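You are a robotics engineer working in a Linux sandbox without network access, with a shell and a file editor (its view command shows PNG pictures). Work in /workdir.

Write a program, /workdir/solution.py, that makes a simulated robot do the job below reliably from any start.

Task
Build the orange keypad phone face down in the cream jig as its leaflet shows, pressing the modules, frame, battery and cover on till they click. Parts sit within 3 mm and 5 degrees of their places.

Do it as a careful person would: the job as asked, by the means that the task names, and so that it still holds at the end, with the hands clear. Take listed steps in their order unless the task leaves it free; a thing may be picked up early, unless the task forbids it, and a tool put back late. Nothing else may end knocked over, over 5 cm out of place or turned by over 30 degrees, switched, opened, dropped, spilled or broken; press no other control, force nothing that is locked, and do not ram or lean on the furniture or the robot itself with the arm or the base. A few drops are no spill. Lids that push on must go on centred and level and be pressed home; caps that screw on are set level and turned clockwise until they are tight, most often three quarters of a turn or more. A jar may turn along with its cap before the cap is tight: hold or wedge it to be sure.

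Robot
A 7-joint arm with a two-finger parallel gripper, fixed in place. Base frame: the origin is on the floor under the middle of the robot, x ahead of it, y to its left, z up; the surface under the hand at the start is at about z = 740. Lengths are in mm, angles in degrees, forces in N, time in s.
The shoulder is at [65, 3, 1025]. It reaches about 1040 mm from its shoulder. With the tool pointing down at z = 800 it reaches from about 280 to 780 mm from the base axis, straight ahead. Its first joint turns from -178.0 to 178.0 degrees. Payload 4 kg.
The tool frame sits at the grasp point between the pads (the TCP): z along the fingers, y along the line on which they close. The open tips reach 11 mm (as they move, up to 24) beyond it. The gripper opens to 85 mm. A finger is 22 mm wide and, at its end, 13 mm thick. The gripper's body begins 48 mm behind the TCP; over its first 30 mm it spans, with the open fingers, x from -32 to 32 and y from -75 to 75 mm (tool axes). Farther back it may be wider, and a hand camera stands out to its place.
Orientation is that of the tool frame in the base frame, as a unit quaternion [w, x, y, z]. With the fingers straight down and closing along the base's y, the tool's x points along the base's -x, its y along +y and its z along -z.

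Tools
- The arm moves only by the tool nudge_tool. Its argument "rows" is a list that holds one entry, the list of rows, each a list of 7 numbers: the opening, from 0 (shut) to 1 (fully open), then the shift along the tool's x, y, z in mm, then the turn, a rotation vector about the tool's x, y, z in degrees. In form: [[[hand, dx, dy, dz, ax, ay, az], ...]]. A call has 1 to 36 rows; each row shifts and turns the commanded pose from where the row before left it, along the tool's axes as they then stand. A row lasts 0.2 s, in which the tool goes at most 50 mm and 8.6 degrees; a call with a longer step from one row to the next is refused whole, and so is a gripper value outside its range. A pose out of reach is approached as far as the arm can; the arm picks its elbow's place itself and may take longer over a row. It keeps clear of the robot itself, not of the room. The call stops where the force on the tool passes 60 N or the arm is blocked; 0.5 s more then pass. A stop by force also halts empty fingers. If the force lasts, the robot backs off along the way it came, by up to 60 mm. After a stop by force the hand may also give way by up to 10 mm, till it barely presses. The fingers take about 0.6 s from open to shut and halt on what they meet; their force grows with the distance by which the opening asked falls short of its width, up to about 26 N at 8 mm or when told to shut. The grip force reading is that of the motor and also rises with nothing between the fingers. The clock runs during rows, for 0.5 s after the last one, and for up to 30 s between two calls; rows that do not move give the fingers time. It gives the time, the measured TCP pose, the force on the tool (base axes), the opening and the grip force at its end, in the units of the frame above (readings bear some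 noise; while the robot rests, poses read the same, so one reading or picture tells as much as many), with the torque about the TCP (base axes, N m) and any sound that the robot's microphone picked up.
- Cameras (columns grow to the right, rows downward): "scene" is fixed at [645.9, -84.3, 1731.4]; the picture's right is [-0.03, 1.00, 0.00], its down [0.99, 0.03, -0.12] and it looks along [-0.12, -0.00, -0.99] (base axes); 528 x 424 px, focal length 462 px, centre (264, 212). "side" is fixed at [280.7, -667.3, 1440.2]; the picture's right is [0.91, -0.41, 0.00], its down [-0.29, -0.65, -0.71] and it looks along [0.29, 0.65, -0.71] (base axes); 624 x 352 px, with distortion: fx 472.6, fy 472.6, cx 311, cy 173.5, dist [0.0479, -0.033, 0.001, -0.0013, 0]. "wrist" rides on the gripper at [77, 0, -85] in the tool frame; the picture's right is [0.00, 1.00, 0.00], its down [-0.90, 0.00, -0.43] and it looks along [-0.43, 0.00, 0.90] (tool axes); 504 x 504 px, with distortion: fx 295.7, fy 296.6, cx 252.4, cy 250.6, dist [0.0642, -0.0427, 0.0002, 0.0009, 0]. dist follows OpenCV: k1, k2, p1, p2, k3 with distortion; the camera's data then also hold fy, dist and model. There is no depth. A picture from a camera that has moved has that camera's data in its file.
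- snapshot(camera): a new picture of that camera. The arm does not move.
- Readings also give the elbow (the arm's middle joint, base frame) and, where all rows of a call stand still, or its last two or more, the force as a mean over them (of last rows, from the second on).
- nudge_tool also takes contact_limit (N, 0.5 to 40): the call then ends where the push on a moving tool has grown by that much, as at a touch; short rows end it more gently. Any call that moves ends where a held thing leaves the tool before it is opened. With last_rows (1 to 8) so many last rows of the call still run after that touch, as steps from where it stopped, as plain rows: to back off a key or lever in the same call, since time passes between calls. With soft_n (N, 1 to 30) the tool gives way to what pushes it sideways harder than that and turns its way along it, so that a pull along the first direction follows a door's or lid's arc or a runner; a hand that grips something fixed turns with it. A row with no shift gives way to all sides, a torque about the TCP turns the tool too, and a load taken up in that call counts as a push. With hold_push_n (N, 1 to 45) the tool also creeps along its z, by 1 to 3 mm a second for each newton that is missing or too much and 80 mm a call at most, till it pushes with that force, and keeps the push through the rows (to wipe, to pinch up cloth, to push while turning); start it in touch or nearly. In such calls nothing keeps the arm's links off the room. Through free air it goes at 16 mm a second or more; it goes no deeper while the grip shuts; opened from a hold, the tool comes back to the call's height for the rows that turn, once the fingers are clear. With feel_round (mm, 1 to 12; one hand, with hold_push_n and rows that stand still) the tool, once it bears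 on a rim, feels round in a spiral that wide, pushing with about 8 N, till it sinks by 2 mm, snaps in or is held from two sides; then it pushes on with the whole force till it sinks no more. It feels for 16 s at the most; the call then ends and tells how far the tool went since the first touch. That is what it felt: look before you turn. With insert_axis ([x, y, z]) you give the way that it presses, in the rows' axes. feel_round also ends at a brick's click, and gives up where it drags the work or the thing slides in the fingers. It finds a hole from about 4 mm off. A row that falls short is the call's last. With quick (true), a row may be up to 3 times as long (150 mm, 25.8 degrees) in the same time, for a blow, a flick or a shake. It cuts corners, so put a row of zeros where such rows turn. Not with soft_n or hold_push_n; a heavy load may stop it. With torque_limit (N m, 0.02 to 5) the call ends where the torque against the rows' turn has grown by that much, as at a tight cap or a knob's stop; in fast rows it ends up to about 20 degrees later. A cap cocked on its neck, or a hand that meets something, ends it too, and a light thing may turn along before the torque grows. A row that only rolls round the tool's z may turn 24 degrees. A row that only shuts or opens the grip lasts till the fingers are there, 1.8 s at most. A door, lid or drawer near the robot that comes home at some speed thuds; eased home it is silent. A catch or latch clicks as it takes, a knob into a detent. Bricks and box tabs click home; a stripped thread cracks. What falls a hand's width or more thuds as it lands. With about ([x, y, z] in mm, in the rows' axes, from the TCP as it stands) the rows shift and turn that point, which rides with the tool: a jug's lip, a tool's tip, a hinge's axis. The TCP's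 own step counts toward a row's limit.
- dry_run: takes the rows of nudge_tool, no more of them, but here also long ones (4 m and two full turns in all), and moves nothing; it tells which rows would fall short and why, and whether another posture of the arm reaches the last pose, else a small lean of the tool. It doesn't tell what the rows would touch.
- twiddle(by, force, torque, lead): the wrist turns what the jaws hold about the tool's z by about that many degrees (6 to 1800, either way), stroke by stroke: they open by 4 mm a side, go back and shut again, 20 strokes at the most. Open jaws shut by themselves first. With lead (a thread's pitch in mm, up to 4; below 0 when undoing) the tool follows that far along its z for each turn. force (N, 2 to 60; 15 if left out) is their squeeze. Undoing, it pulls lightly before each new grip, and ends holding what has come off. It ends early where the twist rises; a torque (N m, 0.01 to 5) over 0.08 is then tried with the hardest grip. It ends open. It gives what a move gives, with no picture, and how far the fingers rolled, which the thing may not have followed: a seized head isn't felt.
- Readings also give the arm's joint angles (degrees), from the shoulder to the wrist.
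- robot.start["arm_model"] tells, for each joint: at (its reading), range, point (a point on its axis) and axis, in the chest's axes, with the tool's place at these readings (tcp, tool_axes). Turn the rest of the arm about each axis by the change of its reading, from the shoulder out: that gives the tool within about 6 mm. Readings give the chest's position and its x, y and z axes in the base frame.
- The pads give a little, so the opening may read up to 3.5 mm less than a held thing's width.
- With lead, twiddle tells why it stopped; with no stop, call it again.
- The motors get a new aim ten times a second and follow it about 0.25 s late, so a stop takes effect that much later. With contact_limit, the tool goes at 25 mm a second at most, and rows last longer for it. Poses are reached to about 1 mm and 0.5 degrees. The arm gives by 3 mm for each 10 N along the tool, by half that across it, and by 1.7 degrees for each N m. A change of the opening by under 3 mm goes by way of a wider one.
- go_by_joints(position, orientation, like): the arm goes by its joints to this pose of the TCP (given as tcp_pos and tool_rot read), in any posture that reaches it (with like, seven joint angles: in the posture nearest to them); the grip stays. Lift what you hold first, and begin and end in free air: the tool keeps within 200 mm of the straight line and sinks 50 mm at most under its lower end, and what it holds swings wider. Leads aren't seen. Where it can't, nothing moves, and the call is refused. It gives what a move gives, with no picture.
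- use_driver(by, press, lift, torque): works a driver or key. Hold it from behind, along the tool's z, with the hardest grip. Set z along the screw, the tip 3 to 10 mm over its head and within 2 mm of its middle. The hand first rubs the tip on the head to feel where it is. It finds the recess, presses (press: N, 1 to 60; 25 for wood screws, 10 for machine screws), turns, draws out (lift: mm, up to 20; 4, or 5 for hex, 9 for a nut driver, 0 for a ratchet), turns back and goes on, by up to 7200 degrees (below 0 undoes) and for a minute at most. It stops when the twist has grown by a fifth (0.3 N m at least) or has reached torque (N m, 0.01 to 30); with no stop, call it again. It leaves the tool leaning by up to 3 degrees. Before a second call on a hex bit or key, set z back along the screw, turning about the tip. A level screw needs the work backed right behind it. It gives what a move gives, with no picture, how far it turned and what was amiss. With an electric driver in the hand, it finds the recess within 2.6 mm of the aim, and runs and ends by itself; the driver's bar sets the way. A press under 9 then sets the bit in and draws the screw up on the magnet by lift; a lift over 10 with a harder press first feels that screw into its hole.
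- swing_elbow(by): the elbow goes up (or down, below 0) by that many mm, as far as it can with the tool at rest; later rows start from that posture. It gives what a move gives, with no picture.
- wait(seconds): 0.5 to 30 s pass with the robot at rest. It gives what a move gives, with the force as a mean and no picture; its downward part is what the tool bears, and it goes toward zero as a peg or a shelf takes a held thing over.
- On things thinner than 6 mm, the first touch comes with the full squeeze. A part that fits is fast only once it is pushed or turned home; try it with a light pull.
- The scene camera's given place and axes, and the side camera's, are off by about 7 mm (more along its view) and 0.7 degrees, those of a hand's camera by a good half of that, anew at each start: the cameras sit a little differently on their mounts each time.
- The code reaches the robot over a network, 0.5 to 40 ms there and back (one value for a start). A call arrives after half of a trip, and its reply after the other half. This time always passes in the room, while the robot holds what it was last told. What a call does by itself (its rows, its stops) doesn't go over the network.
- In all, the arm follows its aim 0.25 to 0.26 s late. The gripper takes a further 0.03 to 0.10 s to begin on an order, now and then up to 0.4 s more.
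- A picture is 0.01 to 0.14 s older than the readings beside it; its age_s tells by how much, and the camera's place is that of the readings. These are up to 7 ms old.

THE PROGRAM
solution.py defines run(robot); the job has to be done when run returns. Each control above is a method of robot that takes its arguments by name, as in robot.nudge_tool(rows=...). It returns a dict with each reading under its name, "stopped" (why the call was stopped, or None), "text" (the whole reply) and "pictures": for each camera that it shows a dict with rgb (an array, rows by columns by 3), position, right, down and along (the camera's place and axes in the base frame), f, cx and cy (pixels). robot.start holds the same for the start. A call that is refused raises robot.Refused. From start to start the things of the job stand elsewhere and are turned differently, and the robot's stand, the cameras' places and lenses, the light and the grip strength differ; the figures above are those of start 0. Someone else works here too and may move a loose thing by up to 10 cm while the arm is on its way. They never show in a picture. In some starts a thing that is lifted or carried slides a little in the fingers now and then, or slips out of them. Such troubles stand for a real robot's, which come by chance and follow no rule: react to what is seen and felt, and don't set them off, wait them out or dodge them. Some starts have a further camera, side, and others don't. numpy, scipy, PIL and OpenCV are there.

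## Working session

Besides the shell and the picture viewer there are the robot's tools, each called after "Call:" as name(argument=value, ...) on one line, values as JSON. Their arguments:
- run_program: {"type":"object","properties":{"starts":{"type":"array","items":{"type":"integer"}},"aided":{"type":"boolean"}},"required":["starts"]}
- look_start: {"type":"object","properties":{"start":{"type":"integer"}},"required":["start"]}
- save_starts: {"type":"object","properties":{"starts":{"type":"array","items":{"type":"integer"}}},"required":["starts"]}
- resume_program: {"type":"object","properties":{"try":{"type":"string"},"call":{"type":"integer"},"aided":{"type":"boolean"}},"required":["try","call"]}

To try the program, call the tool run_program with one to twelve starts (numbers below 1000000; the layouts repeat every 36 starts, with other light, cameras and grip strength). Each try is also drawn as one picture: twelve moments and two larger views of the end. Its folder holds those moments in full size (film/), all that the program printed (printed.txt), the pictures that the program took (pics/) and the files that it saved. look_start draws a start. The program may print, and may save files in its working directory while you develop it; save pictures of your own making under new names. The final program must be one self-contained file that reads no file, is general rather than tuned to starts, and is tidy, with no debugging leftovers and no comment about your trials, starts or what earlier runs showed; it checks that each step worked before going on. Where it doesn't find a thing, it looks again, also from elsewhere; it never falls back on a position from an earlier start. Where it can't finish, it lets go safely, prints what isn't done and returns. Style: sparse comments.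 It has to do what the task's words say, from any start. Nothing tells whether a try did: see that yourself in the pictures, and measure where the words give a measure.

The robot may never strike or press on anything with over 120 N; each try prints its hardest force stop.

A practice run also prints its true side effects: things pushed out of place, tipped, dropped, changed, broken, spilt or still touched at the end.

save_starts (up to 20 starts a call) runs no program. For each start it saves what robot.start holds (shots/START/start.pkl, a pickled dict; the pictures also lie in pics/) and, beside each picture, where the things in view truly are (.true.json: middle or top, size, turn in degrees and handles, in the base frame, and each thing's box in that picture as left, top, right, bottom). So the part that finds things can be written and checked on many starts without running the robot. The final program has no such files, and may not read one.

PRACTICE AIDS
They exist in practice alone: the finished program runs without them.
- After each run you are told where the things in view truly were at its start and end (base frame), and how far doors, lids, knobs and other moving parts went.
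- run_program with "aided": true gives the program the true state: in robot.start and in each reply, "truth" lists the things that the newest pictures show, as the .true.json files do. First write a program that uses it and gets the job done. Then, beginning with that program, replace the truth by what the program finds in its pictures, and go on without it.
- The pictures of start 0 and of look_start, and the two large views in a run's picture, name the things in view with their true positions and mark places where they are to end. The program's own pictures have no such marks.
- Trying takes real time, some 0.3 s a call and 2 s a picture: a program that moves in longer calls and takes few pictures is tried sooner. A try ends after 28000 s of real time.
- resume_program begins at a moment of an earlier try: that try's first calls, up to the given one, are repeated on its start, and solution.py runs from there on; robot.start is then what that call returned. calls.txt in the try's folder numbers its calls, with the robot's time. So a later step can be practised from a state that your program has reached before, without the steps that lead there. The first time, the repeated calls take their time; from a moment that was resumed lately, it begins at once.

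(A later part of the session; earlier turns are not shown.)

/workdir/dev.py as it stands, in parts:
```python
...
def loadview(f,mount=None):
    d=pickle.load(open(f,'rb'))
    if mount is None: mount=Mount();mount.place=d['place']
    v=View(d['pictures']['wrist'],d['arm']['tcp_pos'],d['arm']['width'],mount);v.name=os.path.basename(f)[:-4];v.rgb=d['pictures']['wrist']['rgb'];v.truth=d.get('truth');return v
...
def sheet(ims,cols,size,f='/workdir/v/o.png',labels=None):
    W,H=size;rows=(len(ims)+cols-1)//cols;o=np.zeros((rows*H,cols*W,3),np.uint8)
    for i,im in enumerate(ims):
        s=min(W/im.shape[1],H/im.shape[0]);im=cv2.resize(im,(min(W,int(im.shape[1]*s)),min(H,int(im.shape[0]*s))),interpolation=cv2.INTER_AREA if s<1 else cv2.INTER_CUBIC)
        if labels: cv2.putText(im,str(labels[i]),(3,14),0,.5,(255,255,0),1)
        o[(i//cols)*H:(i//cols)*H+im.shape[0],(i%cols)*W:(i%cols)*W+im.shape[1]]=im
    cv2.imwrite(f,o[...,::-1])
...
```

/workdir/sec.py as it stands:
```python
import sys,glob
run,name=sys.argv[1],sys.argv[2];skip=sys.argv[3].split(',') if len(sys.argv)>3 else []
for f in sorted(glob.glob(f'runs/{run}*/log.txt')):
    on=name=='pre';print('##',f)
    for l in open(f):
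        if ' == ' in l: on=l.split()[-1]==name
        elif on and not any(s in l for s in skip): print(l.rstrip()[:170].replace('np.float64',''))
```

Call:
run_program(starts=[55,58,59,60,62,63,64,4,39,53,31,32], aided=true)

```text
start 55: the program ran to its end; ended at 1238 s after 740 calls; force stops 0; side effects: none; picture: runs/028_start55/film.png
truly, at the start (base frame, mm): front housing middle [580.0, 234.0, 757.0], turned -102.0 degrees; rubber keypad middle [593.0, -159.0, 755.0], turned -85.0 degrees; display module middle [595.0, -239.0, 754.0], turned -92.0 degrees; earpiece middle [728.0, -140.0, 754.0], turned -83.0 degrees; main board middle [562.0, 146.0, 754.0], turned -104.0 degrees; round loudspeaker middle [668.0, -157.0, 755.0], turned -88.0 degrees; camera block middle [759.0, -195.0, 756.0], turned -82.0 degrees; torch lamp middle [761.0, -247.0, 756.0], turned -88.0 degrees; buzzer motor middle [778.0, -139.0, 755.0], turned -93.0 degrees; middle frame middle [773.0, 213.0, 759.0], turned -175.0 degrees; block battery middle [680.0, -237.0, 757.0], turned -84.0 degrees; battery cover middle [719.0, 113.0, 754.0], turned -102.0 degrees; module board middle [689.0, -196.0, 746.0], turned -88.0 degrees
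truly, at the end (base frame, mm): front housing middle [615.0, -15.0, 753.0], turned -90.0 degrees; rubber keypad middle [583.0, -16.0, 751.0], turned -90.0 degrees; display module middle [637.0, -16.0, 752.0], turned -90.0 degrees; earpiece middle [669.0, -15.0, 752.0], turned -90.0 degrees; main board middle [615.0, -16.0, 756.0], turned -90.0 degrees; round loudspeaker middle [642.0, -16.0, 759.0], turned -92.0 degrees; camera block middle [665.0, -5.0, 760.0], turned -90.0 degrees; torch lamp middle [665.0, -26.0, 760.0], turned -90.0 degrees; buzzer motor middle [562.0, -16.0, 759.0], turned -90.0 degrees; middle frame middle [615.0, -15.0, 760.0], turned -90.0 degrees; block battery middle [597.0, -15.0, 763.0], turned -90.0 degrees; battery cover middle [615.0, -15.0, 767.0], turned -90.0 degrees; shell board middle [650.0, 173.0, 746.0], turned -102.0 degrees; module board middle [689.0, -197.0, 746.0], turned -88.0 degrees; power bank sleeve middle [735.0, 345.0, 781.0], turned -87.0 degrees; keypad phone leaflet middle [987.0, -70.0, 873.0], turned -86.0 degrees
the arm stopped: stopped in row 11: the held thing left the tool; the commanded pose is now the measured one
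The phone is built.

start 58: the program ran to its end; ended at 1027 s after 651 calls; force stops 0; side effects: none; picture: runs/028_start58/film.png
truly, at the start (base frame, mm): front housing middle [519.0, 185.0, 757.0], turned -86.0 degrees; rubber keypad middle [477.0, -195.0, 755.0], turned -90.0 degrees; display module middle [473.0, -275.0, 754.0], turned -97.0 degrees; earpiece middle [613.0, -188.0, 754.0], turned -88.0 degrees; main board middle [525.0, 96.0, 754.0], turned -88.0 degrees; round loudspeaker middle [552.0, -200.0, 755.0], turned -93.0 degrees; camera block middle [640.0, -245.0, 756.0], turned -87.0 degrees; torch lamp middle [637.0, -297.0, 756.0], turned -93.0 degrees; buzzer motor middle [663.0, -191.0, 755.0], turned -98.0 degrees; middle frame middle [654.0, -56.0, 755.0], turned 131.0 degrees; block battery middle [558.0, -280.0, 757.0], turned -89.0 degrees; battery cover middle [684.0, 106.0, 754.0], turned -86.0 degrees; module board middle [570.0, -241.0, 746.0], turned -93.0 degrees; shell board middle [602.0, 146.0, 746.0], turned -86.0 degrees
truly, at the end (base frame, mm): front housing middle [565.0, -65.0, 753.0], turned -90.0 degrees; rubber keypad middle [534.0, -65.0, 751.0], turned -90.0 degrees; display module middle [587.0, -65.0, 752.0], turned -90.0 degrees; main board middle [565.0, -65.0, 756.0], turned -90.0 degrees; round loudspeaker middle [592.0, -65.0, 759.0], turned -90.0 degrees; camera block middle [615.0, -54.0, 760.0], turned -90.0 degrees; torch lamp middle [615.0, -75.0, 760.0], turned -91.0 degrees; middle frame middle [565.0, -65.0, 760.0], turned -90.0 degrees; block battery middle [547.0, -65.0, 763.0], turned -90.0 degrees; battery cover middle [565.0, -65.0, 767.0], turned -90.0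 degrees; module board middle [570.0, -241.0, 746.0], turned -93.0 degrees; shell board middle [602.0, 146.0, 746.0], turned -86.0 degrees; push button middle [505.0, 305.0, 757.0], turned -90.0 degrees; power bank sleeve middle [685.0, 297.0, 781.0], turned -88.0 degrees; keypad phone leaflet middle [946.0, -13.0, 873.0], turned -98.0 degrees; port bung middle [471.0, 339.0, 757.0], turned -87.0 degrees
The phone is built.

start 59: the program ran to its end; ended at 1566 s after 1035 calls; force stops 0; side effects: none; picture: runs/028_start59/film.png
truly, at the start (base frame, mm): front housing middle [544.0, 293.0, 757.0], turned -90.0 degrees; rubber keypad middle [514.0, -127.0, 755.0], turned -86.0 degrees; display module middle [515.0, -207.0, 754.0], turned -93.0 degrees; earpiece middle [649.0, -110.0, 754.0], turned -84.0 degrees; main board middle [543.0, 203.0, 754.0], turned -92.0 degrees; round loudspeaker middle [589.0, -126.0, 755.0], turned -89.0 degrees; camera block middle [679.0, -165.0, 756.0], turned -83.0 degrees; torch lamp middle [680.0, -217.0, 756.0], turned -89.0 degrees; buzzer motor middle [699.0, -110.0, 755.0], turned -94.0 degrees; middle frame middle [707.0, 47.0, 752.0], turned 36.0 degrees; block battery middle [600.0, -206.0, 757.0], turned -85.0 degrees; battery cover middle [703.0, 202.0, 754.0], turned -90.0 degrees; module board middle [609.0, -166.0, 746.0], turned -89.0 degrees; shell board middle [624.0, 248.0, 746.0], turned -90.0 degrees; keypad phone leaflet middle [949.0, 62.0, 873.0], turned -89.0 degrees; push button middle [555.0, 405.0, 757.0], turned -90.0 degrees
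truly, at the end (base frame, mm): front housing middle [615.0, 35.0, 753.0], turned -90.0 degrees; rubber keypad middle [583.0, 35.0, 751.0], turned -91.0 degrees; display module middle [637.0, 35.0, 752.0], turned -90.0 degrees; earpiece middle [669.0, 35.0, 752.0], turned -90.0 degrees; main board middle [615.0, 34.0, 756.0], turned -90.0 degrees; round loudspeaker middle [641.0, 35.0, 759.0], turned -91.0 degrees; camera block middle [665.0, 46.0, 760.0], turned -89.0 degrees; torch lamp middle [665.0, 25.0, 760.0], turned -90.0 degrees; buzzer motor middle [562.0, 34.0, 759.0], turned -90.0 degrees; middle frame middle [615.0, 35.0, 760.0], turned -90.0 degrees; block battery middle [597.0, 35.0, 763.0], turned -90.0 degrees; battery cover middle [615.0, 35.0, 767.0], turned -90.0 degrees; module board middle [609.0, -166.0, 746.0], turned -89.0 degrees; shell board middle [624.0, 248.0, 746.0], turned -90.0 degrees; keypad phone leaflet middle [949.0, 62.0, 873.0], turned -89.0 degrees; push button middle [555.0, 405.0, 757.0], turned -90.0 degrees
the arm stopped: stopped in row 19: the held thing left the tool; the commanded pose is now the measured one
the arm stopped: stopped in row 20: the held thing left the tool; the commanded pose is now the measured one
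the arm stopped: stopped in row 16: the held thing left the tool; the commanded pose is now the measured one
The phone is built.

start 60: the program ran to its end; ended at 1059 s after 681 calls; force stops 0; side effects: none; picture: runs/028_start60/film.png
truly, at the start (base frame, mm): front housing middle [577.0, 237.0, 757.0], turned -92.0 degrees; rubber keypad middle [576.0, -117.0, 755.0], turned -86.0 degrees; display module middle [577.0, -197.0, 754.0], turned -93.0 degrees; earpiece middle [710.0, -99.0, 754.0], turned -84.0 degrees; main board middle [573.0, 147.0, 754.0], turned -94.0 degrees; round loudspeaker middle [651.0, -115.0, 755.0], turned -89.0 degrees; camera block middle [741.0, -153.0, 756.0], turned -83.0 degrees; torch lamp middle [743.0, -205.0, 756.0], turned -89.0 degrees; buzzer motor middle [760.0, -98.0, 755.0], turned -94.0 degrees; middle frame middle [723.0, 23.0, 753.0], turned 90.0 degrees; block battery middle [662.0, -195.0, 757.0], turned -85.0 degrees; battery cover middle [733.0, 140.0, 754.0], turned -92.0 degrees; module board middle [671.0, -155.0, 746.0], turned -89.0 degrees
truly, at the end (base frame, mm): front housing middle [615.0, -15.0, 753.0], turned -90.0 degrees; rubber keypad middle [583.0, -15.0, 751.0], turned -90.0 degrees; display module middle [637.0, -15.0, 752.0], turned -90.0 degrees; earpiece middle [669.0, -15.0, 752.0], turned -90.0 degrees; main board middle [615.0, -15.0, 756.0], turned -90.0 degrees; round loudspeaker middle [641.0, -15.0, 759.0], turned -91.0 degrees; camera block middle [665.0, -4.0, 760.0], turned -90.0 degrees; torch lamp middle [665.0, -25.0, 760.0], turned -90.0 degrees; buzzer motor middle [562.0, -15.0, 759.0], turned -89.0 degrees; middle frame middle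 [615.0, -15.0, 760.0], turned -90.0 degrees; block battery middle [597.0, -15.0, 763.0], turned -90.0 degrees; battery cover middle [615.0, -15.0, 767.0], turned -90.0 degrees; module board middle [671.0, -155.0, 746.0], turned -89.0 degrees; shell board middle [655.0, 189.0, 746.0], turned -92.0 degrees; push button middle [555.0, 355.0, 757.0], turned -90.0 degrees; power bank sleeve middle [735.0, 345.0, 781.0], turned -87.0 degrees
The phone is built.

start 62: the program ran to its end; ended at 1468 s after 917 calls; force stops 0; side effects: none; picture: runs/028_start62/film.png
truly, at the start (base frame, mm): front housing middle [615.0, 255.0, 757.0], turned -90.0 degrees; rubber keypad middle [557.0, -99.0, 755.0], turned -88.0 degrees; display module middle [556.0, -179.0, 754.0], turned -95.0 degrees; earpiece middle [693.0, -86.0, 754.0], turned -86.0 degrees; main board middle [617.0, 164.0, 754.0], turned -93.0 degrees; round loudspeaker middle [632.0, -100.0, 755.0], turned -91.0 degrees; camera block middle [722.0, -141.0, 756.0], turned -85.0 degrees; torch lamp middle [721.0, -193.0, 756.0], turned -91.0 degrees; buzzer motor middle [743.0, -86.0, 755.0], turned -96.0 degrees; middle frame middle [532.0, 116.0, 753.0], turned -83.0 degrees; block battery middle [641.0, -180.0, 757.0], turned -87.0 degrees; battery cover middle [775.0, 165.0, 754.0], turned -90.0 degrees
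truly, at the end (base frame, mm): front housing middle [665.0, 35.0, 753.0], turned -90.0 degrees; rubber keypad middle [633.0, 35.0, 751.0], turned -90.0 degrees; display module middle [687.0, 35.0, 752.0], turned -90.0 degrees; earpiece middle [719.0, 35.0, 752.0], turned -90.0 degrees; main board middle [665.0, 34.0, 756.0], turned -90.0 degrees; round loudspeaker middle [692.0, 34.0, 759.0], turned -91.0 degrees; camera block middle [715.0, 45.0, 761.0], turned -91.0 degrees; torch lamp middle [715.0, 24.0, 760.0], turned -91.0 degrees; buzzer motor middle [612.0, 35.0, 759.0], turned -91.0 degrees; middle frame middle [665.0, 35.0, 760.0], turned -91.0 degrees; block battery middle [647.0, 34.0, 763.0], turned -90.0 degrees; battery cover middle [665.0, 35.0, 767.0], turned -91.0 degrees; module board middle [652.0, -140.0, 746.0], turned -91.0 degrees; shell board middle [695.0, 210.0, 746.0], turned -90.0 degrees; keypad phone leaflet middle [1009.0, 55.0, 873.0], turned -94.0 degrees; push button middle [605.0, 405.0, 757.0], turned -90.0 degrees
the arm stopped: stopped in row 9: the held thing left the tool; the commanded pose is now the measured one
the arm stopped: stopped in row 2: the force on the tool changed by as much as was asked; the commanded pose now lies on the row's line, as far along as the tool got
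the arm stopped: stopped in row 3: the force on the tool changed by as much as was asked; the commanded pose now lies on the row's line, as far along as the tool got
the arm stopped: stopped in row 3: the force on the tool changed by as much as was asked; the commanded pose now lies on the row's line, as far along as the tool got
the arm stopped: stopped in row 14: the held thing left the tool; the commanded pose is now the measured one
the arm stopped: stopped in row 13: the held thing left the tool; the commanded pose is now the measured one
the arm stopped: stopped in row 4: the held thing left the tool; the commanded pose is now the measured one
The phone is built.

start 63: the program ran to its end; ended at 1111 s after 717 calls; force stops 0; side effects: none; picture: runs/028_start63/film.png
truly, at the start (base frame, mm): front housing middle [515.0, 188.0, 757.0], turned -85.0 degrees; rubber keypad middle [470.0, -178.0, 755.0], turned -81.0 degrees; display module middle [478.0, -258.0, 754.0], turned -88.0 degrees; earpiece middle [603.0, -150.0, 754.0], turned -79.0 degrees; main board middle [522.0, 98.0, 754.0], turned -87.0 degrees; round loudspeaker middle [545.0, -170.0, 755.0], turned -84.0 degrees; camera block middle [638.0, -201.0, 756.0], turned -78.0 degrees; torch lamp middle [643.0, -253.0, 756.0], turned -84.0 degrees; buzzer motor middle [653.0, -145.0, 755.0], turned -89.0 degrees; middle frame middle [737.0, 218.0, 754.0], turned -172.0 degrees; block battery middle [563.0, -249.0, 757.0], turned -80.0 degrees; battery cover middle [682.0, 112.0, 754.0], turned -85.0 degrees; shell board middle [598.0, 150.0, 746.0], turned -85.0 degrees; module board middle [568.0, -208.0, 746.0], turned -84.0 degrees
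truly, at the end (base frame, mm): front housing middle [565.0, -16.0, 753.0], turned -90.0 degrees; rubber keypad middle [533.0, -16.0, 751.0], turned -90.0 degrees; display module middle [587.0, -16.0, 752.0], turned -90.0 degrees; earpiece middle [619.0, -16.0, 752.0], turned -90.0 degrees; main board middle [565.0, -16.0, 756.0], turned -91.0 degrees; round loudspeaker middle [591.0, -16.0, 759.0], turned -91.0 degrees; camera block middle [615.0, -5.0, 760.0], turned -90.0 degrees; torch lamp middle [615.0, -26.0, 760.0], turned -91.0 degrees; buzzer motor middle [512.0, -15.0, 759.0], turned -90.0 degrees; middle frame middle [565.0, -16.0, 760.0], turned -90.0 degrees; block battery middle [547.0, -15.0, 763.0], turned -90.0 degrees; battery cover middle [565.0, -16.0, 767.0], turned -90.0 degrees; shell board middle [598.0, 150.0, 746.0], turned -85.0 degrees; module board middle [568.0, -208.0, 746.0], turned -84.0 degrees; keypad phone leaflet middle [938.0, -33.0, 873.0], turned -89.0 degrees; power bank sleeve middle [681.0, 359.0, 781.0], turned -85.0 degrees
the frame is out of reach this way
The phone is built.

start 64: the program ran to its end; ended at 1057 s after 687 calls; force stops 0; side effects: none; picture: runs/028_start64/film.png
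truly, at the start (base frame, mm): front housing middle [596.0, 207.0, 757.0], turned -84.0 degrees; rubber keypad middle [560.0, -171.0, 755.0], turned -83.0 degrees; display module middle [565.0, -251.0, 754.0], turned -90.0 degrees; earpiece middle [694.0, -148.0, 754.0], turned -81.0 degrees; main board middle [606.0, 118.0, 754.0], turned -86.0 degrees; round loudspeaker middle [635.0, -166.0, 755.0], turned -86.0 degrees; camera block middle [727.0, -201.0, 756.0], turned -80.0 degrees; torch lamp middle [730.0, -253.0, 756.0], turned -86.0 degrees; buzzer motor middle [743.0, -145.0, 755.0], turned -91.0 degrees; middle frame middle [813.0, -47.0, 747.0], turned -170.0 degrees; block battery middle [650.0, -246.0, 757.0], turned -82.0 degrees; battery cover middle [765.0, 134.0, 754.0], turned -84.0 degrees; shell board middle [680.0, 171.0, 746.0], turned -84.0 degrees; push button middle [605.0, 355.0, 757.0], turned -90.0 degrees; port bung middle [571.0, 389.0, 757.0], turned -87.0 degrees; charge display middle [639.0, 393.0, 757.0], turned -94.0 degrees
truly, at the end (base frame, mm): front housing middle [665.0, -15.0, 753.0], turned -90.0 degrees; rubber keypad middle [633.0, -15.0, 751.0], turned -90.0 degrees; display module middle [687.0, -15.0, 752.0], turned -90.0 degrees; earpiece middle [719.0, -15.0, 752.0], turned -90.0 degrees; main board middle [666.0, -15.0, 756.0], turned -90.0 degrees; round loudspeaker middle [692.0, -15.0, 759.0], turned -91.0 degrees; camera block middle [716.0, -4.0, 760.0], turned -90.0 degrees; torch lamp middle [716.0, -25.0, 760.0], turned -91.0 degrees; buzzer motor middle [613.0, -15.0, 759.0], turned -89.0 degrees; middle frame middle [665.0, -15.0, 760.0], turned -90.0 degrees; block battery middle [647.0,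 -15.0, 763.0], turned -90.0 degrees; battery cover middle [665.0, -15.0, 767.0], turned -90.0 degrees; module board middle [657.0, -205.0, 746.0], turned -86.0 degrees; shell board middle [681.0, 171.0, 746.0], turned -84.0 degrees; keypad phone leaflet middle [995.0, 0.0, 873.0], turned -85.0 degrees; push button middle [605.0, 355.0, 757.0], turned -90.0 degrees
The phone is built.

start 4: the program ran to its end; ended at 1281 s after 757 calls; force stops 0; side effects: none; picture: runs/028_start4/film.png
truly, at the start (base frame, mm): front housing middle [496.0, 74.0, 757.0], turned -92.0 degrees; rubber keypad middle [470.0, -242.0, 755.0], turned -88.0 degrees; display module middle [468.0, -322.0, 754.0], turned -95.0 degrees; earpiece middle [606.0, -231.0, 754.0], turned -86.0 degrees; main board middle [493.0, -16.0, 754.0], turned -94.0 degrees; round loudspeaker middle [545.0, -244.0, 755.0], turned -91.0 degrees; camera block middle [634.0, -287.0, 756.0], turned -85.0 degrees; torch lamp middle [633.0, -338.0, 756.0], turned -91.0 degrees; buzzer motor middle [656.0, -232.0, 755.0], turned -96.0 degrees; middle frame middle [692.0, 61.0, 759.0], turned 50.0 degrees; block battery middle [553.0, -325.0, 757.0], turned -87.0 degrees; battery cover middle [653.0, -22.0, 754.0], turned -92.0 degrees; module board middle [564.0, -285.0, 746.0], turned -91.0 degrees; shell board middle [575.0, 26.0, 746.0], turned -92.0 degrees
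truly, at the end (base frame, mm): front housing middle [565.0, -115.0, 753.0], turned -90.0 degrees; rubber keypad middle [533.0, -114.0, 751.0], turned -90.0 degrees; display module middle [587.0, -115.0, 752.0], turned -90.0 degrees; earpiece middle [619.0, -115.0, 752.0], turned -90.0 degrees; main board middle [565.0, -114.0, 756.0], turned -90.0 degrees; round loudspeaker middle [592.0, -114.0, 759.0], turned -91.0 degrees; camera block middle [541.0, 154.0, 776.0], turned 4.0 degrees; torch lamp middle [593.0, 152.0, 780.0], turned -2.0 degrees; buzzer motor middle [578.0, -190.0, 743.0], turned -164.0 degrees; middle frame middle [663.0, 69.0, 755.0], turned -93.0 degrees; block battery middle [577.0, 73.0, 780.0], turned 2.0 degrees; battery cover middle [652.0, -22.0, 753.0], turned -92.0 degrees; module board middle [538.0, 85.0, 766.0], turned -2.0 degrees; shell board middle [575.0, 26.0, 746.0], turned -92.0 degrees; push button middle [505.0, 255.0, 757.0], turned -90.0 degrees; power bank sleeve middle [685.0, 245.0, 781.0], turned -87.0 degrees
the arm stopped: stopped in row 36: the held thing left the tool; the commanded pose is now the measured one
the arm stopped: stopped in row 17: the held thing left the tool; the commanded pose is now the measured one
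the grip on the buzzer missed
the grip on the buzzer missed
the grip on the buzzer missed
the grip on the buzzer missed
the grip on the buzzer missed
the arm stopped: stopped in row 2: the force on the tool changed by as much as was asked; the commanded pose now lies on the row's line, as far along as the tool got
the arm stopped: stopped in row 3: the force on the tool changed by as much as was asked; the commanded pose now lies on the row's line, as far along as the tool got
the arm stopped: stopped in row 2: the force on the tool changed by as much as was asked; the commanded pose now lies on the row's line, as far along as the tool got
the arm stopped: stopped in row 2: the force on the tool changed by as much as was asked; the commanded pose now lies on the row's line, as far along as the tool got
the arm stopped: stopped in row 4: the force on the tool changed by as much as was asked; the commanded pose now lies on the row's line, as far along as the tool got
the buzzer is no longer where it was
the arm stopped: stopped in row 4: the force on the tool changed by as much as was asked; the commanded pose now lies on the row's line, as far along as the tool got
the arm stopped: stopped in row 3: the force on the tool changed by as much as was asked; the commanded pose now lies on the row's line, as far along as the tool got
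the arm stopped: stopped in row 3: the force on the tool changed by as much as was asked; the commanded pose now lies on the row's line, as far along as the tool got
the arm stopped: stopped in row 3: the force on the tool changed by as much as was asked; the commanded pose now lies on the row's line, as far along as the tool got
the arm stopped: stopped in row 2: the force on the tool changed by as much as was asked; the commanded pose now lies on the row's line, as far along as the tool got
the buzzer is no longer where it was
the buzzer is no longer where it was
the grip on the buzzer missed
the arm stopped: stopped in row 3: the force on the tool changed by as much as was asked; the commanded pose now lies on the row's line, as far along as the tool got
the buzzer is no longer where it was
Stopped: the buzzer could not be fitted. Not fitted: buzzer, camera, lamp, frame, battery, cover.

start 39: the program ran to its end; ended at 1059 s after 681 calls; force stops 0; side effects: none; picture: runs/028_start39/film.png
truly, at the start (base frame, mm): front housing middle [530.0, 344.0, 757.0], turned -96.0 degrees; rubber keypad middle [556.0, -16.0, 755.0], turned -98.0 degrees; display module middle [541.0, -94.0, 754.0], turned -105.0 degrees; earpiece middle [692.0, -26.0, 754.0], turned -96.0 degrees; main board middle [520.0, 255.0, 754.0], turned -98.0 degrees; round loudspeaker middle [630.0, -30.0, 755.0], turned -101.0 degrees; camera block middle [711.0, -86.0, 756.0], turned -95.0 degrees; torch lamp middle [701.0, -137.0, 756.0], turned -101.0 degrees; buzzer motor middle [741.0, -36.0, 755.0], turned -106.0 degrees; middle frame middle [672.0, 120.0, 752.0], turned 69.0 degrees; block battery middle [624.0, -110.0, 757.0], turned -97.0 degrees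; battery cover middle [679.0, 238.0, 754.0], turned -96.0 degrees; module board middle [642.0, -73.0, 746.0], turned -101.0 degrees
truly, at the end (base frame, mm): front housing middle [565.0, 85.0, 753.0], turned -90.0 degrees; rubber keypad middle [533.0, 85.0, 751.0], turned -90.0 degrees; display module middle [587.0, 85.0, 752.0], turned -90.0 degrees; earpiece middle [619.0, 85.0, 752.0], turned -90.0 degrees; main board middle [565.0, 85.0, 756.0], turned -90.0 degrees; round loudspeaker middle [591.0, 85.0, 759.0], turned -90.0 degrees; camera block middle [615.0, 96.0, 760.0], turned -91.0 degrees; torch lamp middle [615.0, 75.0, 760.0], turned -91.0 degrees; buzzer motor middle [512.0, 85.0, 759.0], turned -90.0 degrees; middle frame middle [565.0, 85.0, 760.0], turned -90.0 degrees; block battery middle [547.0, 85.0, 763.0], turned -90.0 degrees; battery cover middle [565.0, 85.0, 767.0], turned -90.0 degrees; module board middle [642.0, -73.0, 746.0], turned -101.0 degrees; shell board middle [604.0, 291.0, 746.0], turned -96.0 degrees; push button middle [505.0, 455.0, 757.0], turned -90.0 degrees; keypad phone leaflet middle [922.0, 158.0, 873.0], turned -93.0 degrees
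The phone is built.

start 53: the program ran to its end; ended at 1554 s after 1008 calls; force stops 0; side effects: none; picture: runs/028_start53/film.png
truly, at the start (base frame, mm): front housing middle [565.0, 155.0, 757.0], turned -90.0 degrees; rubber keypad middle [538.0, -161.0, 755.0], turned -92.0 degrees; display module middle [531.0, -241.0, 754.0], turned -99.0 degrees; earpiece middle [674.0, -158.0, 754.0], turned -90.0 degrees; main board middle [565.0, 65.0, 754.0], turned -92.0 degrees; round loudspeaker middle [613.0, -167.0, 755.0], turned -95.0 degrees; camera block middle [699.0, -215.0, 756.0], turned -89.0 degrees; torch lamp middle [695.0, -267.0, 756.0], turned -95.0 degrees; buzzer motor middle [723.0, -162.0, 755.0], turned -100.0 degrees; middle frame middle [607.0, -6.0, 754.0], turned 70.0 degrees; block battery middle [616.0, -248.0, 757.0], turned -91.0 degrees; battery cover middle [725.0, 65.0, 754.0], turned -90.0 degrees; module board middle [629.0, -209.0, 746.0], turned -95.0 degrees; shell board middle [645.0, 110.0, 746.0], turned -90.0 degrees
truly, at the end (base frame, mm): front housing middle [615.0, -66.0, 753.0], turned -90.0 degrees; rubber keypad middle [584.0, -66.0, 751.0], turned -90.0 degrees; display module middle [637.0, -65.0, 752.0], turned -90.0 degrees; earpiece middle [669.0, -65.0, 752.0], turned -90.0 degrees; main board middle [615.0, -66.0, 756.0], turned -90.0 degrees; round loudspeaker middle [641.0, -66.0, 759.0], turned -91.0 degrees; camera block middle [665.0, -54.0, 760.0], turned -89.0 degrees; torch lamp middle [665.0, -75.0, 760.0], turned -90.0 degrees; buzzer motor middle [562.0, -66.0, 760.0], turned -94.0 degrees; middle frame middle [615.0, -66.0, 760.0], turned -90.0 degrees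; block battery middle [597.0, -66.0, 764.0], turned -90.0 degrees; battery cover middle [645.0, -13.0, 755.0], turned -90.0 degrees; shell board middle [645.0, 110.0, 746.0], turned -90.0 degrees; module board middle [629.0, -209.0, 746.0], turned -95.0 degrees; power bank sleeve middle [735.0, 295.0, 781.0], turned -87.0 degrees; keypad phone leaflet middle [989.0, 9.0, 873.0], turned -96.0 degrees
the arm stopped: stopped in row 13: the held thing left the tool; the commanded pose is now the measured one
the grip on the cover missed
the grip on the cover missed
the grip on the cover missed
the grip on the cover missed
the grip on the cover missed
the grip on the cover missed
the grip on the cover missed
the grip on the cover missed
the grip on the cover missed
the grip on the cover missed
the grip on the cover missed
the grip on the cover missed
the grip on the cover missed
the grip on the cover missed
the grip on the cover missed
Stopped: the cover could not be fitted. Not fitted: cover.

start 31: the program ran to its end; ended at 1106 s after 715 calls; force stops 0; side effects: none; picture: runs/028_start31/film.png
truly, at the start (base frame, mm): front housing middle [513.0, 332.0, 757.0], turned -93.0 degrees; rubber keypad middle [474.0, -70.0, 755.0], turned -90.0 degrees; display module middle [470.0, -149.0, 754.0], turned -97.0 degrees; earpiece middle [609.0, -61.0, 754.0], turned -88.0 degrees; main board middle [509.0, 242.0, 754.0], turned -95.0 degrees; round loudspeaker middle [549.0, -73.0, 755.0], turned -93.0 degrees; camera block middle [637.0, -117.0, 756.0], turned -87.0 degrees; torch lamp middle [634.0, -169.0, 756.0], turned -93.0 degrees; buzzer motor middle [659.0, -63.0, 755.0], turned -98.0 degrees; middle frame middle [619.0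, 71.0, 756.0], turned 170.0 degrees; block battery middle [555.0, -153.0, 757.0], turned -89.0 degrees; battery cover middle [669.0, 235.0, 754.0], turned -93.0 degrees; module board middle [567.0, -114.0, 746.0], turned -93.0 degrees; shell board middle [591.0, 283.0, 746.0], turned -93.0 degrees
truly, at the end (base frame, mm): front housing middle [565.0, 85.0, 753.0], turned -90.0 degrees; rubber keypad middle [533.0, 85.0, 751.0], turned -90.0 degrees; display module middle [587.0, 85.0, 752.0], turned -90.0 degrees; earpiece middle [619.0, 85.0, 752.0], turned -90.0 degrees; main board middle [565.0, 85.0, 756.0], turned -90.0 degrees; round loudspeaker middle [591.0, 85.0, 759.0], turned -91.0 degrees; camera block middle [615.0, 95.0, 760.0], turned -89.0 degrees; torch lamp middle [615.0, 74.0, 760.0], turned -92.0 degrees; buzzer motor middle [512.0, 85.0, 759.0], turned -92.0 degrees; middle frame middle [565.0, 85.0, 760.0], turned -90.0 degrees; block battery middle [547.0, 84.0, 763.0], turned -91.0 degrees; battery cover middle [565.0, 85.0, 767.0], turned -90.0 degrees; module board middle [567.0, -114.0, 746.0], turned -93.0 degrees; shell board middle [591.0, 283.0, 746.0], turned -93.0 degrees; push button middle [505.0, 455.0, 757.0], turned -90.0 degrees; keypad phone leaflet middle [920.0, 33.0, 873.0], turned -101.0 degrees
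The phone is built.

start 32: the program ran to its end; ended at 1044 s after 653 calls; force stops 0; side effects: none; picture: runs/028_start32/film.png
truly, at the start (base frame, mm): front housing middle [589.0, 156.0, 757.0], turned -96.0 degrees; rubber keypad middle [559.0, -207.0, 755.0], turned -69.0 degrees; display module middle [583.0, -283.0, 754.0], turned -76.0 degrees; earpiece middle [682.0, -152.0, 754.0], turned -67.0 degrees; main board middle [580.0, 66.0, 754.0], turned -98.0 degrees; round loudspeaker middle [630.0, -184.0, 755.0], turned -72.0 degrees; camera block middle [728.0, -195.0, 756.0], turned -66.0 degrees; torch lamp middle [744.0, -244.0, 756.0], turned -72.0 degrees; buzzer motor middle [730.0, -136.0, 755.0], turned -77.0 degrees; middle frame middle [537.0, -5.0, 759.0], turned -135.0 degrees; block battery middle [664.0, -257.0, 757.0], turned -68.0 degrees; battery cover middle [739.0, 51.0, 754.0], turned -96.0 degrees; module board middle [661.0, -216.0, 746.0], turned -72.0 degrees
truly, at the end (base frame, mm): front housing middle [615.0, -65.0, 753.0], turned -90.0 degrees; rubber keypad middle [583.0, -65.0, 751.0], turned -90.0 degrees; display module middle [637.0, -65.0, 752.0], turned -90.0 degrees; earpiece middle [669.0, -65.0, 752.0], turned -90.0 degrees; main board middle [615.0, -65.0, 756.0], turned -90.0 degrees; round loudspeaker middle [642.0, -65.0, 759.0], turned -91.0 degrees; camera block middle [665.0, -54.0, 760.0], turned -90.0 degrees; torch lamp middle [665.0, -75.0, 760.0], turned -90.0 degrees; buzzer motor middle [562.0, -65.0, 759.0], turned -90.0 degrees; middle frame middle [615.0, -65.0, 760.0], turned -90.0 degrees; block battery middle [597.0, -65.0, 763.0], turned -90.0 degrees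; battery cover middle [615.0, -65.0, 767.0], turned -90.0 degrees; module board middle [661.0, -216.0, 746.0], turned -72.0 degrees; shell board middle [664.0, 103.0, 746.0], turned -96.0 degrees; push button middle [555.0, 305.0, 757.0], turned -90.0 degrees; keypad phone leaflet middle [973.0, -52.0, 873.0], turned -89.0 degrees
The phone is built.
```

```bash
cd /workdir; python sec.py 028_start4 buzzer 'stereo,    !' | cut -c1-150 | head -120
```

```text
## runs/028_start4/log.txt
 404 p065   measured buzzer 0 (656.26 -232.03 752.10 | 0.0 0.0 -96.35) 0.74 0.8 0.89 False
 404 p065   measured buzzer 1 (655.96 -231.03 752.10 | 0.0 0.0 -94.65) 0.69 0.44 0 False
 404 p065   measured buzzer 2 (653.80 -232.18 745.10 | 0.0 0.0 -96.74) 0.62 0.55 0 False
 404 p065   located buzzer False (656.26 -232.03 752.10 | 0.0 0.0 -96.35)
 404 p065   grip (0, 0, 0, 0.7, 18.2, 0, True) True 0.0
 407 p066   before (0.12 -0.07 0.00 | 0.0 0.0 -0.00) 0.57
 411 p066   shut 18.1 [ 0.11 -0.13 -0.31] [ 0.07 -0.19  0.22]
 414 p066 PRINT the arm stopped: stopped in row 17: the held thing left the tool; the commanded pose is now the measured one
 422 p068   measured buzzer 0 (578.03 -189.76 740.10 | 0.0 0.0 -163.32) 0.39 0.52 0.26 False
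 422 p068   measured buzzer 1 (577.82 -189.24 740.10 | 0.0 0.0 -163.68) 0.68 0.96 0 False
 422 p068   measured buzzer 2 (580.59 -189.09 740.10 | 0.0 0.0 -163.75) 0.71 0.48 0 False
 422 p068   located buzzer True (577.82 -189.24 740.10 | 0.0 0.0 -163.68)
 422 p068   grip (0, 0, 0, 0.7, 18.2, 0, False) False 5.0
 425 p069   before (-0.70 0.36 0.00 | 0.0 0.0 0.00) 0.86
 430 p069   sound True [-0.5  0.3  0.3] 768.5
 432 p069   shut 9.3 [-0.12  0.24 -0.09] [ 0.73 -0.4  -4.88]
 435 p069 PRINT the grip on the buzzer missed
 443 p071   measured buzzer 0 (577.96 -189.52 740.10 | 0.0 0.0 -163.82) 0.35 0.4 0.12 False
 443 p071   measured buzzer 1 (577.84 -189.23 740.10 | 0.0 0.0 -163.82) 0.65 0.73 0 False
 443 p071   measured buzzer 2 (577.66 -190.38 738.39 | 0.0 0.0 -163.99) 0.69 0.36 0 False
 443 p071   located buzzer True (577.84 -189.23 740.10 | 0.0 0.0 -163.82)
 443 p071   grip (-180, 0, 0, 0.7, 18.2, 0, False) False 5.3
 446 p072   before (-1.30 0.31 0.00 | 0.0 0.0 -0.00) 0.76
 451 p072   sound True [ 0.5 -1.4  0.6] 768.5
 453 p072   shut 9.0 [-0.07 -0.03  0.06] [ 0.23 -0.46 -5.08]
 456 p072 PRINT the grip on the buzzer missed
 464 p074   measured buzzer 0 (577.66 -189.90 740.10 | 0.0 0.0 -163.96) 0.35 0.4 0.24 False
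 464 p074   measured buzzer 1 (578.77 -189.43 739.34 | 0.0 0.0 -164.13) 0.74 0.75 0 False
 464 p074   measured buzzer 2 (577.77 -189.09 742.64 | 0.0 0.0 -163.55) 0.67 0.3 0 False
 464 p074   located buzzer True (578.77 -189.43 739.34 | 0.0 0.0 -164.13)
 464 p074   grip (0, 0, 0, 0.7, 18.2, 0, False) False 8.0
 467 p075   before (0.45 -0.47 0.00 | 0.0 0.0 0.00) 0.67
 470 p075   sound True [-1.1  0.3  0.6] 768.4
 472 p075   shut 8.9 [-0.07  0.04  0.3 ] [ 0.42  0.11 -5.44]
 475 p075 PRINT the grip on the buzzer missed
 483 p077   measured buzzer 0 (579.16 -190.17 752.10 | 0.0 0.0 -170.22) 0.27 0.22 0.14 False
 483 p077   measured buzzer 1 (576.97 -189.45 740.10 | 0.0 0.0 -163.81) 0.65 0.76 0 False
 483 p077   measured buzzer 2 (579.32 -189.35 740.10 | 0.0 0.0 -164.27) 0.56 0.44 0 False
 483 p077   located buzzer True (576.97 -189.45 740.10 | 0.0 0.0 -163.81)
 483 p077   grip (-180, 0, 0, 0.7, 18.2, 0, False) False 8.3
 486 p078   before (-1.07 0.72 0.00 | 0.0 0.0 0.00) 0.81
 491 p078   sound True [-0.9  0.3  0.1] 768.4
 493 p078   shut 9.4 [0.04 0.21 0.18] [ 0.39  0.24 -4.68]
 496 p078 PRINT the grip on the buzzer missed
 504 p080   measured buzzer 0 (579.68 -190.67 749.03 | 0.0 0.0 -164.25) 0.38 0.24 0.31 False
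 504 p080   measured buzzer 1 (576.88 -189.53 740.10 | 0.0 0.0 -163.67) 0.64 0.7 0 False
 504 p080   measured buzzer 2 (579.25 -189.47 740.10 | 0.0 0.0 -163.83) 0.5 0.41 0 False
 504 p080   located buzzer True (576.88 -189.53 740.10 | 0.0 0.0 -163.67)
 504 p080   grip (-90, 0, 0, 0.7, 6.8, 0, False) False 9.6
 508 p081   before (-0.88 0.25 0.00 | 0.0 0.0 0.00) 0.88
 513 p081   sound True [-0.2  0.4  0.8] 769.0
 515 p081   shut 0.0 [0.01 0.08 0.04] [-0.61 -0.26 -5.14]
 518 p081 PRINT the grip on the buzzer missed
 526 p083   measured buzzer 2 (546.11 -236.83 745.10 | 0.0 0.0 -1.31) 0.58 0.36 0 False
 526 p083   located buzzer True (546.11 -236.83 745.10 | 0.0 0.0 -1.31)
 526 p083   grip (-180, 0, 0, 0.7, 18.2, 0, False) False 16.9
 529 p084   before (-0.29 -0.61 0.00 | 0.0 0.0 0.00) 0.73
 532 p084   sound False [-0.1  0.6  0.1] 769.4
 534 p084   shut 19.0 [-0.53  0.16  0.96] [ 0.97  0.24 -0.88]
 539 p084 PRINT the arm stopped: stopped in row 2: the force on the tool changed by as much as was asked; the commanded pose now lies on the row's lin
 543 p084 PRINT the arm stopped: stopped in row 3: the force on the tool changed by as much as was asked; the commanded pose now lies on the row's lin
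 547 p084 PRINT the arm stopped: stopped in row 2: the force on the tool changed by as much as was asked; the commanded pose now lies on the row's lin
 551 p084 PRINT the arm stopped: stopped in row 2: the force on the tool changed by as much as was asked; the commanded pose now lies on the row's lin
 568 p086   measured buzzer 0 (498.39 66.71 740.10 | 0.0 0.0 -91.68) 0.33 0.45 0.4 True
 568 p086   measured buzzer 2 (508.31 67.34 761.59 | 0.0 0.0 -91.80) 0.54 0.47 0 False
 568 p086   located buzzer True (508.31 67.34 761.59 | 0.0 0.0 -91.80)
 568 p086   grip (-90, 0, 0, 0.7, 4.3, 0, False) False 5.0
 571 p087   before (-1.11 0.26 0.00 | 0.0 0.0 -0.00) 0.42
 572 p087 PRINT the arm stopped: stopped in row 4: the force on the tool changed by as much as was asked; the commanded pose now lies on the row's lin
 580 p089   measured buzzer 0 (496.18 62.16 740.10 | 0.0 0.0 -97.29) 0.23 0.47 0.23 True
 580 p089   measured buzzer 2 (505.22 73.32 752.10 | 0.0 0.0 -91.21) 0.42 0.45 0 False
 589 p092   cand buzzer [((0.41), '(498.52 65.44 746.10 | 0.0 0.0 -93.17)'), ((0.36), '(528.29 -23.36 746.10 | 0.0 0.0 -77.91)')]
 595 p094   measured buzzer 0 (498.41 64.55 745.10 | 0.0 0.0 -91.97) 0.31 0.45 0.27 True
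 595 p094   measured buzzer 2 (504.50 66.35 762.63 | 0.0 0.0 -92.36) 0.58 0.43 0 False
 595 p094   located buzzer True (504.50 66.35 762.63 | 0.0 0.0 -92.36)
 595 p094   grip (0, 0, 0, 0.7, 18.2, 0, False) False 5.0
 598 p095   before (0.13 2.04 0.00 | 0.0 0.0 0.00) 0.35
 598 p095 PRINT the buzzer is no longer where it was
 606 p097   measured buzzer 0 (500.10 75.20 745.10 | 0.0 0.0 -63.94) 0.25 0.47 0.14 True
 606 p097   measured buzzer 2 (507.74 66.48 760.10 | 0.0 0.0 -92.50) 0.58 0.47 0 False
 606 p097   located buzzer True (507.74 66.48 760.10 | 0.0 0.0 -92.50)
 606 p097   grip (-90, 0, 0, 0.7, 4.3, 0, False) False 8.0
 609 p098   before (1.26 0.59 0.00 | 0.0 0.0 0.00) 0.42
 610 p098 PRINT the arm stopped: stopped in row 4: the force on the tool changed by as much as was asked; the commanded pose now lies on the row's lin
 618 p100   measured buzzer 0 (503.27 66.54 766.71 | 0.0 0.0 -97.04) 0.31 0.46 0.21 False
 618 p100   measured buzzer 2 (502.19 68.51 740.10 | 0.0 0.0 -86.89) 0.37 0.44 0 True
 627 p103   cand buzzer [((0.39), '(498.53 65.73 746.10 | 0.0 0.0 -92.00)'), ((0.37), '(528.05 -23.73 746.10 | 0.0 0.0 -77.38)')]
 633 p105   measured buzzer 0 (499.58 64.84 752.10 | 0.0 0.0 -91.86) 0.24 0.45 0.12 False
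 633 p105   measured buzzer 2 (504.26 66.39 762.28 | 0.0 0.0 -92.56) 0.62 0.42 0 False
 633 p105   located buzzer True (504.26 66.39 762.28 | 0.0 0.0 -92.56)
 633 p105   grip (0, 0, 0, 0.7, 18.2, 0, False) False 8.0
 636 p106   before (-0.08 0.39 0.00 | 0.0 0.0 -0.00) 0.58
 639 p106   sound True [0.  0.5 1.1] 786.8
 641 p106   shut 18.7 [ 0.08 -0.21  0.3 ] [ 0.23 -0.19 -0.9 ]
 645 p106 PRINT the arm stopped: stopped in row 3: the force on the tool changed by as much as was asked; the commanded pose now lies on the row's lin
 649 p106 PRINT the arm stopped: stopped in row 3: the force on the tool changed by as much as was asked; the commanded pose now lies on the row's lin
 653 p106 PRINT the arm stopped: stopped in row 3: the force on the tool changed by as much as was asked; the commanded pose now lies on the row's lin
 657 p106 PRINT the arm stopped: stopped in row 2: the force on the tool changed by as much as was asked; the commanded pose now lies on the row's lin
 674 p108   measured buzzer 0 (498.73 65.71 740.10 | 0.0 0.0 -91.62) 0.32 0.47 0.32 True
 674 p108   measured buzzer 2 (504.98 66.11 761.84 | 0.0 0.0 -92.06) 0.5 0.48 0 False
 683 p111   cand buzzer [((0.37), '(488.38 4.37 746.10 | 0.0 0.0 174.37)'), ((0.35), '(506.34 -19.48 746.10 | 0.0 0.0 -92.35)')]
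 689 p113   measured buzzer 0 (481.41 6.64 752.10 | 0.0 0.0 -92.60) 0.24 0.46 0.06 False
 695 p115   measured buzzer 0 (499.14 -18.94 745.10 | 0.0 0.0 -87.41) 0.26 0.48 0.16 True
 695 p115   measured buzzer 2 (511.73 -4.63 766.94 | 0.0 0.0 -91.78) 0.69 0.46 0 False
 695 p115   located buzzer True (511.73 -4.63 766.94 | 0.0 0.0 -91.78)
 695 p115   grip (-90, 0, 0, 0.7, 4.3, 0, False) False 5.0
 698 p116   before (-0.55 -0.21 0.00 | 0.0 0.0 0.00) 0.38
 698 p116 PRINT the buzzer is no longer where it was
 706 p118   measured buzzer 2 (512.19 -3.98 768.33 | 0.0 0.0 -92.13) 0.71 0.46 0 False
 706 p118   located buzzer True (512.19 -3.98 768.33 | 0.0 0.0 -92.13)
 706 p118   grip (0, 0, 0, 0.7, 18.2, 0, False) False 5.0
 709 p119   before (0.00 0.00 0.00 | 0.0 0.0 0.00) 0.0
 709 p119 PRINT the buzzer is no longer where it was
 717 p121   measured buzzer 2 (513.76 -6.50 774.31 | 0.0 0.0 -92.03) 0.77 0.47 0 False
 717 p121   located buzzer True (513.76 -6.50 774.31 | 0.0 0.0 -92.03)
 717 p121   grip (-90, 0, 0, 0.7, 4.3, 0, False) False 8.0
 720 p122   before (0.86 1.19 0.00 | 0.0 0.0 0.00) 0.42
 725 p122   sound False [-0.8 -0.3 -0.1] 797.1
 727 p122   shut 0.0 [ 0.24 -0.1   0.17] [-0.13  0.64  0.92]
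```

```bash
cd /workdir; python sec.py 028_start53 cover 'stereo' | cut -c1-150 | head -50
```

```text
## runs/028_start53/log.txt
 685 p080   measured cover 0 (725.32 64.54 752.20 | 0.0 0.0 -90.01) 0.86 0.84 0 False
 685 p080   located cover False (725.32 64.54 752.20 | 0.0 0.0 -90.01)
 685 p080   grip (0, 0, 0, 0.8, 56, 0, True) True 0.0
 688 p081   before (-0.22 -0.36 0.00 | 0.0 0.0 -0.16) 0.89
 692 p081   shut 56.1 [-0.02 -0.17  0.02] [ 0.06 -0.15 -0.03]
 695 p081     ! ['stopped in row 13: the held thing left the tool; the commanded pose is now the measured one'] stopped in row 13: the held thing left
 695 p081 PRINT the arm stopped: stopped in row 13: the held thing left the tool; the commanded pose is now the measured one
 703 p083   measured cover 0 (645.33 -13.09 755.28 | 0.1 -31.3 -90.51) 0.81 0.79 0 False
 703 p083   located cover False (645.33 -13.09 755.28 | 0.1 -31.3 -90.51)
 703 p083   grip (0, 0, 0, (9.931754168373619), 56, 0, np.False_) False 31.4
 706 p084   before (-0.70 0.21 0.00 | 0.0 0.0 0.69) 0.62
 714 p084     ! ["stopped in row 12: the force on the tool changed by as much as was asked; the commanded pose now lies on the row's line, as far alon
 714 p084   sound True [-0.9 -0.7  0.1] 781.3
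 716 p084   shut 47.3 [0.32 0.02 0.14] [ 0.28  1.92 -2.97]
 719 p084 PRINT the grip on the cover missed
 727 p086   measured cover 0 (644.79 -13.75 753.36 | -0.2 -27.7 -90.37) 0.89 0.85 0 False
 727 p086   located cover False (644.79 -13.75 753.36 | -0.2 -27.7 -90.37)
 727 p086   grip (0, 0, -20, (8.79092314668269), 56, 0, np.False_) False 29.0
 730 p087   before (-0.30 0.02 0.00 | -0.0 0.0 -0.06) 0.92
 734 p087     ! ["stopped in row 14: the force on the tool changed by as much as was asked; the commanded pose now lies on the row's line, as far alon
 734 p087   sound True [0.  0.3 0.8] 779.8
 736 p087   shut 47.1 [-0.02 -0.14 -0.05] [ 0.32  1.31 -3.03]
 739 p087 PRINT the grip on the cover missed
 747 p089   measured cover 0 (644.69 -13.88 753.01 | -0.2 -27.5 -90.36) 0.9 0.85 0 False
 747 p089   located cover False (644.69 -13.88 753.01 | -0.2 -27.5 -90.36)
 747 p089   grip (0, 0, 20, (8.781112086550753), 56, 0, np.False_) False 28.9
 750 p090   before (-0.31 -0.41 0.00 | 0.0 0.0 -0.03) 0.89
 754 p090     ! ["stopped in row 11: the force on the tool changed by as much as was asked; the commanded pose now lies on the row's line, as far alon
 754 p090   sound True [0.8 0.3 0.9] 779.7
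 756 p090   shut 47.2 [ 0.02  0.11 -0.23] [ 0.6   1.95 -3.43]
 759 p090 PRINT the grip on the cover missed
 767 p092   measured cover 0 (644.64 -13.74 753.64 | 0.1 -28.2 -90.39) 0.67 0.83 0 False
 767 p092   located cover False (644.64 -13.74 753.64 | 0.1 -28.2 -90.39)
 767 p092   grip (0, 0, 38, (8.97366973698404), 56, 0, np.False_) False 30.4
 770 p093   before (-0.57 0.09 0.00 | -0.0 0.0 0.11) 0.94
 774 p093     ! ["stopped in row 10: the force on the tool changed by as much as was asked; the commanded pose now lies on the row's line, as far alon
 774 p093   sound True [ 0.4 -0.1  0.4] 780.1
 776 p093   shut 47.3 [ 0.04 -0.07 -0.11] [ 0.67  1.39 -3.23]
 779 p093 PRINT the grip on the cover missed
 787 p095   measured cover 0 (644.58 -13.85 753.69 | -0.3 -27.8 -90.32) 0.91 0.84 0 False
 787 p095   located cover False (644.58 -13.85 753.69 | -0.3 -27.8 -90.32)
 787 p095   grip (0, 0, -38, (8.595855284964319), 56, 0, np.False_) False 29.3
 790 p096   before (-0.69 0.17 0.00 | -0.0 -0.0 0.01) 0.89
 796 p096     ! ["stopped in row 12: the force on the tool changed by as much as was asked; the commanded pose now lies on the row's line, as far alon
 796 p096   sound True [-0.7 -0.1  0.6] 779.9
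 798 p096   shut 47.1 [ 0.03 -0.08  0.12] [-0.67  2.09 -2.75]
 801 p096 PRINT the grip on the cover missed
 809 p098   measured cover 0 (644.65 -13.59 753.60 | -0.2 -27.7 -90.34) 0.9 0.84 0 False
 809 p098   located cover False (644.65 -13.59 753.60 | -0.2 -27.7 -90.34)
```

```bash
cd /workdir; cat show.py; python - <<'E'
from dev import *
ims=[loadview('runs/028_start4/%03d.pkl'%n).rgb for n in (68,69,83,84)]+[loadview('runs/028_start53/%03d.pkl'%n).rgb for n in (82,84)]
sheet(ims,3,(504,504))
E
```

```text
from dev import *
import sys
def show(run,pats,cols=4,size=(450,450),crop=None):
    fs=[f for p in pats for f in sorted(glob.glob('runs/%s*/%s.pkl'%(run,p)))]
    ims=[pickle.load(open(f,'rb'))['pictures']['wrist']['rgb'] for f in fs]
    if crop: ims=[i[crop[1]:crop[3],crop[0]:crop[2]] for i in ims]
    sheet(ims,cols,size,labels=[os.path.basename(f)[:-4] for f in fs])
if __name__=='__main__':
    a=sys.argv;show(a[1],a[2].split(','),int(a[3]),(int(a[4]),int(a[4])),eval(a[5]) if len(a)>5 else None)
```

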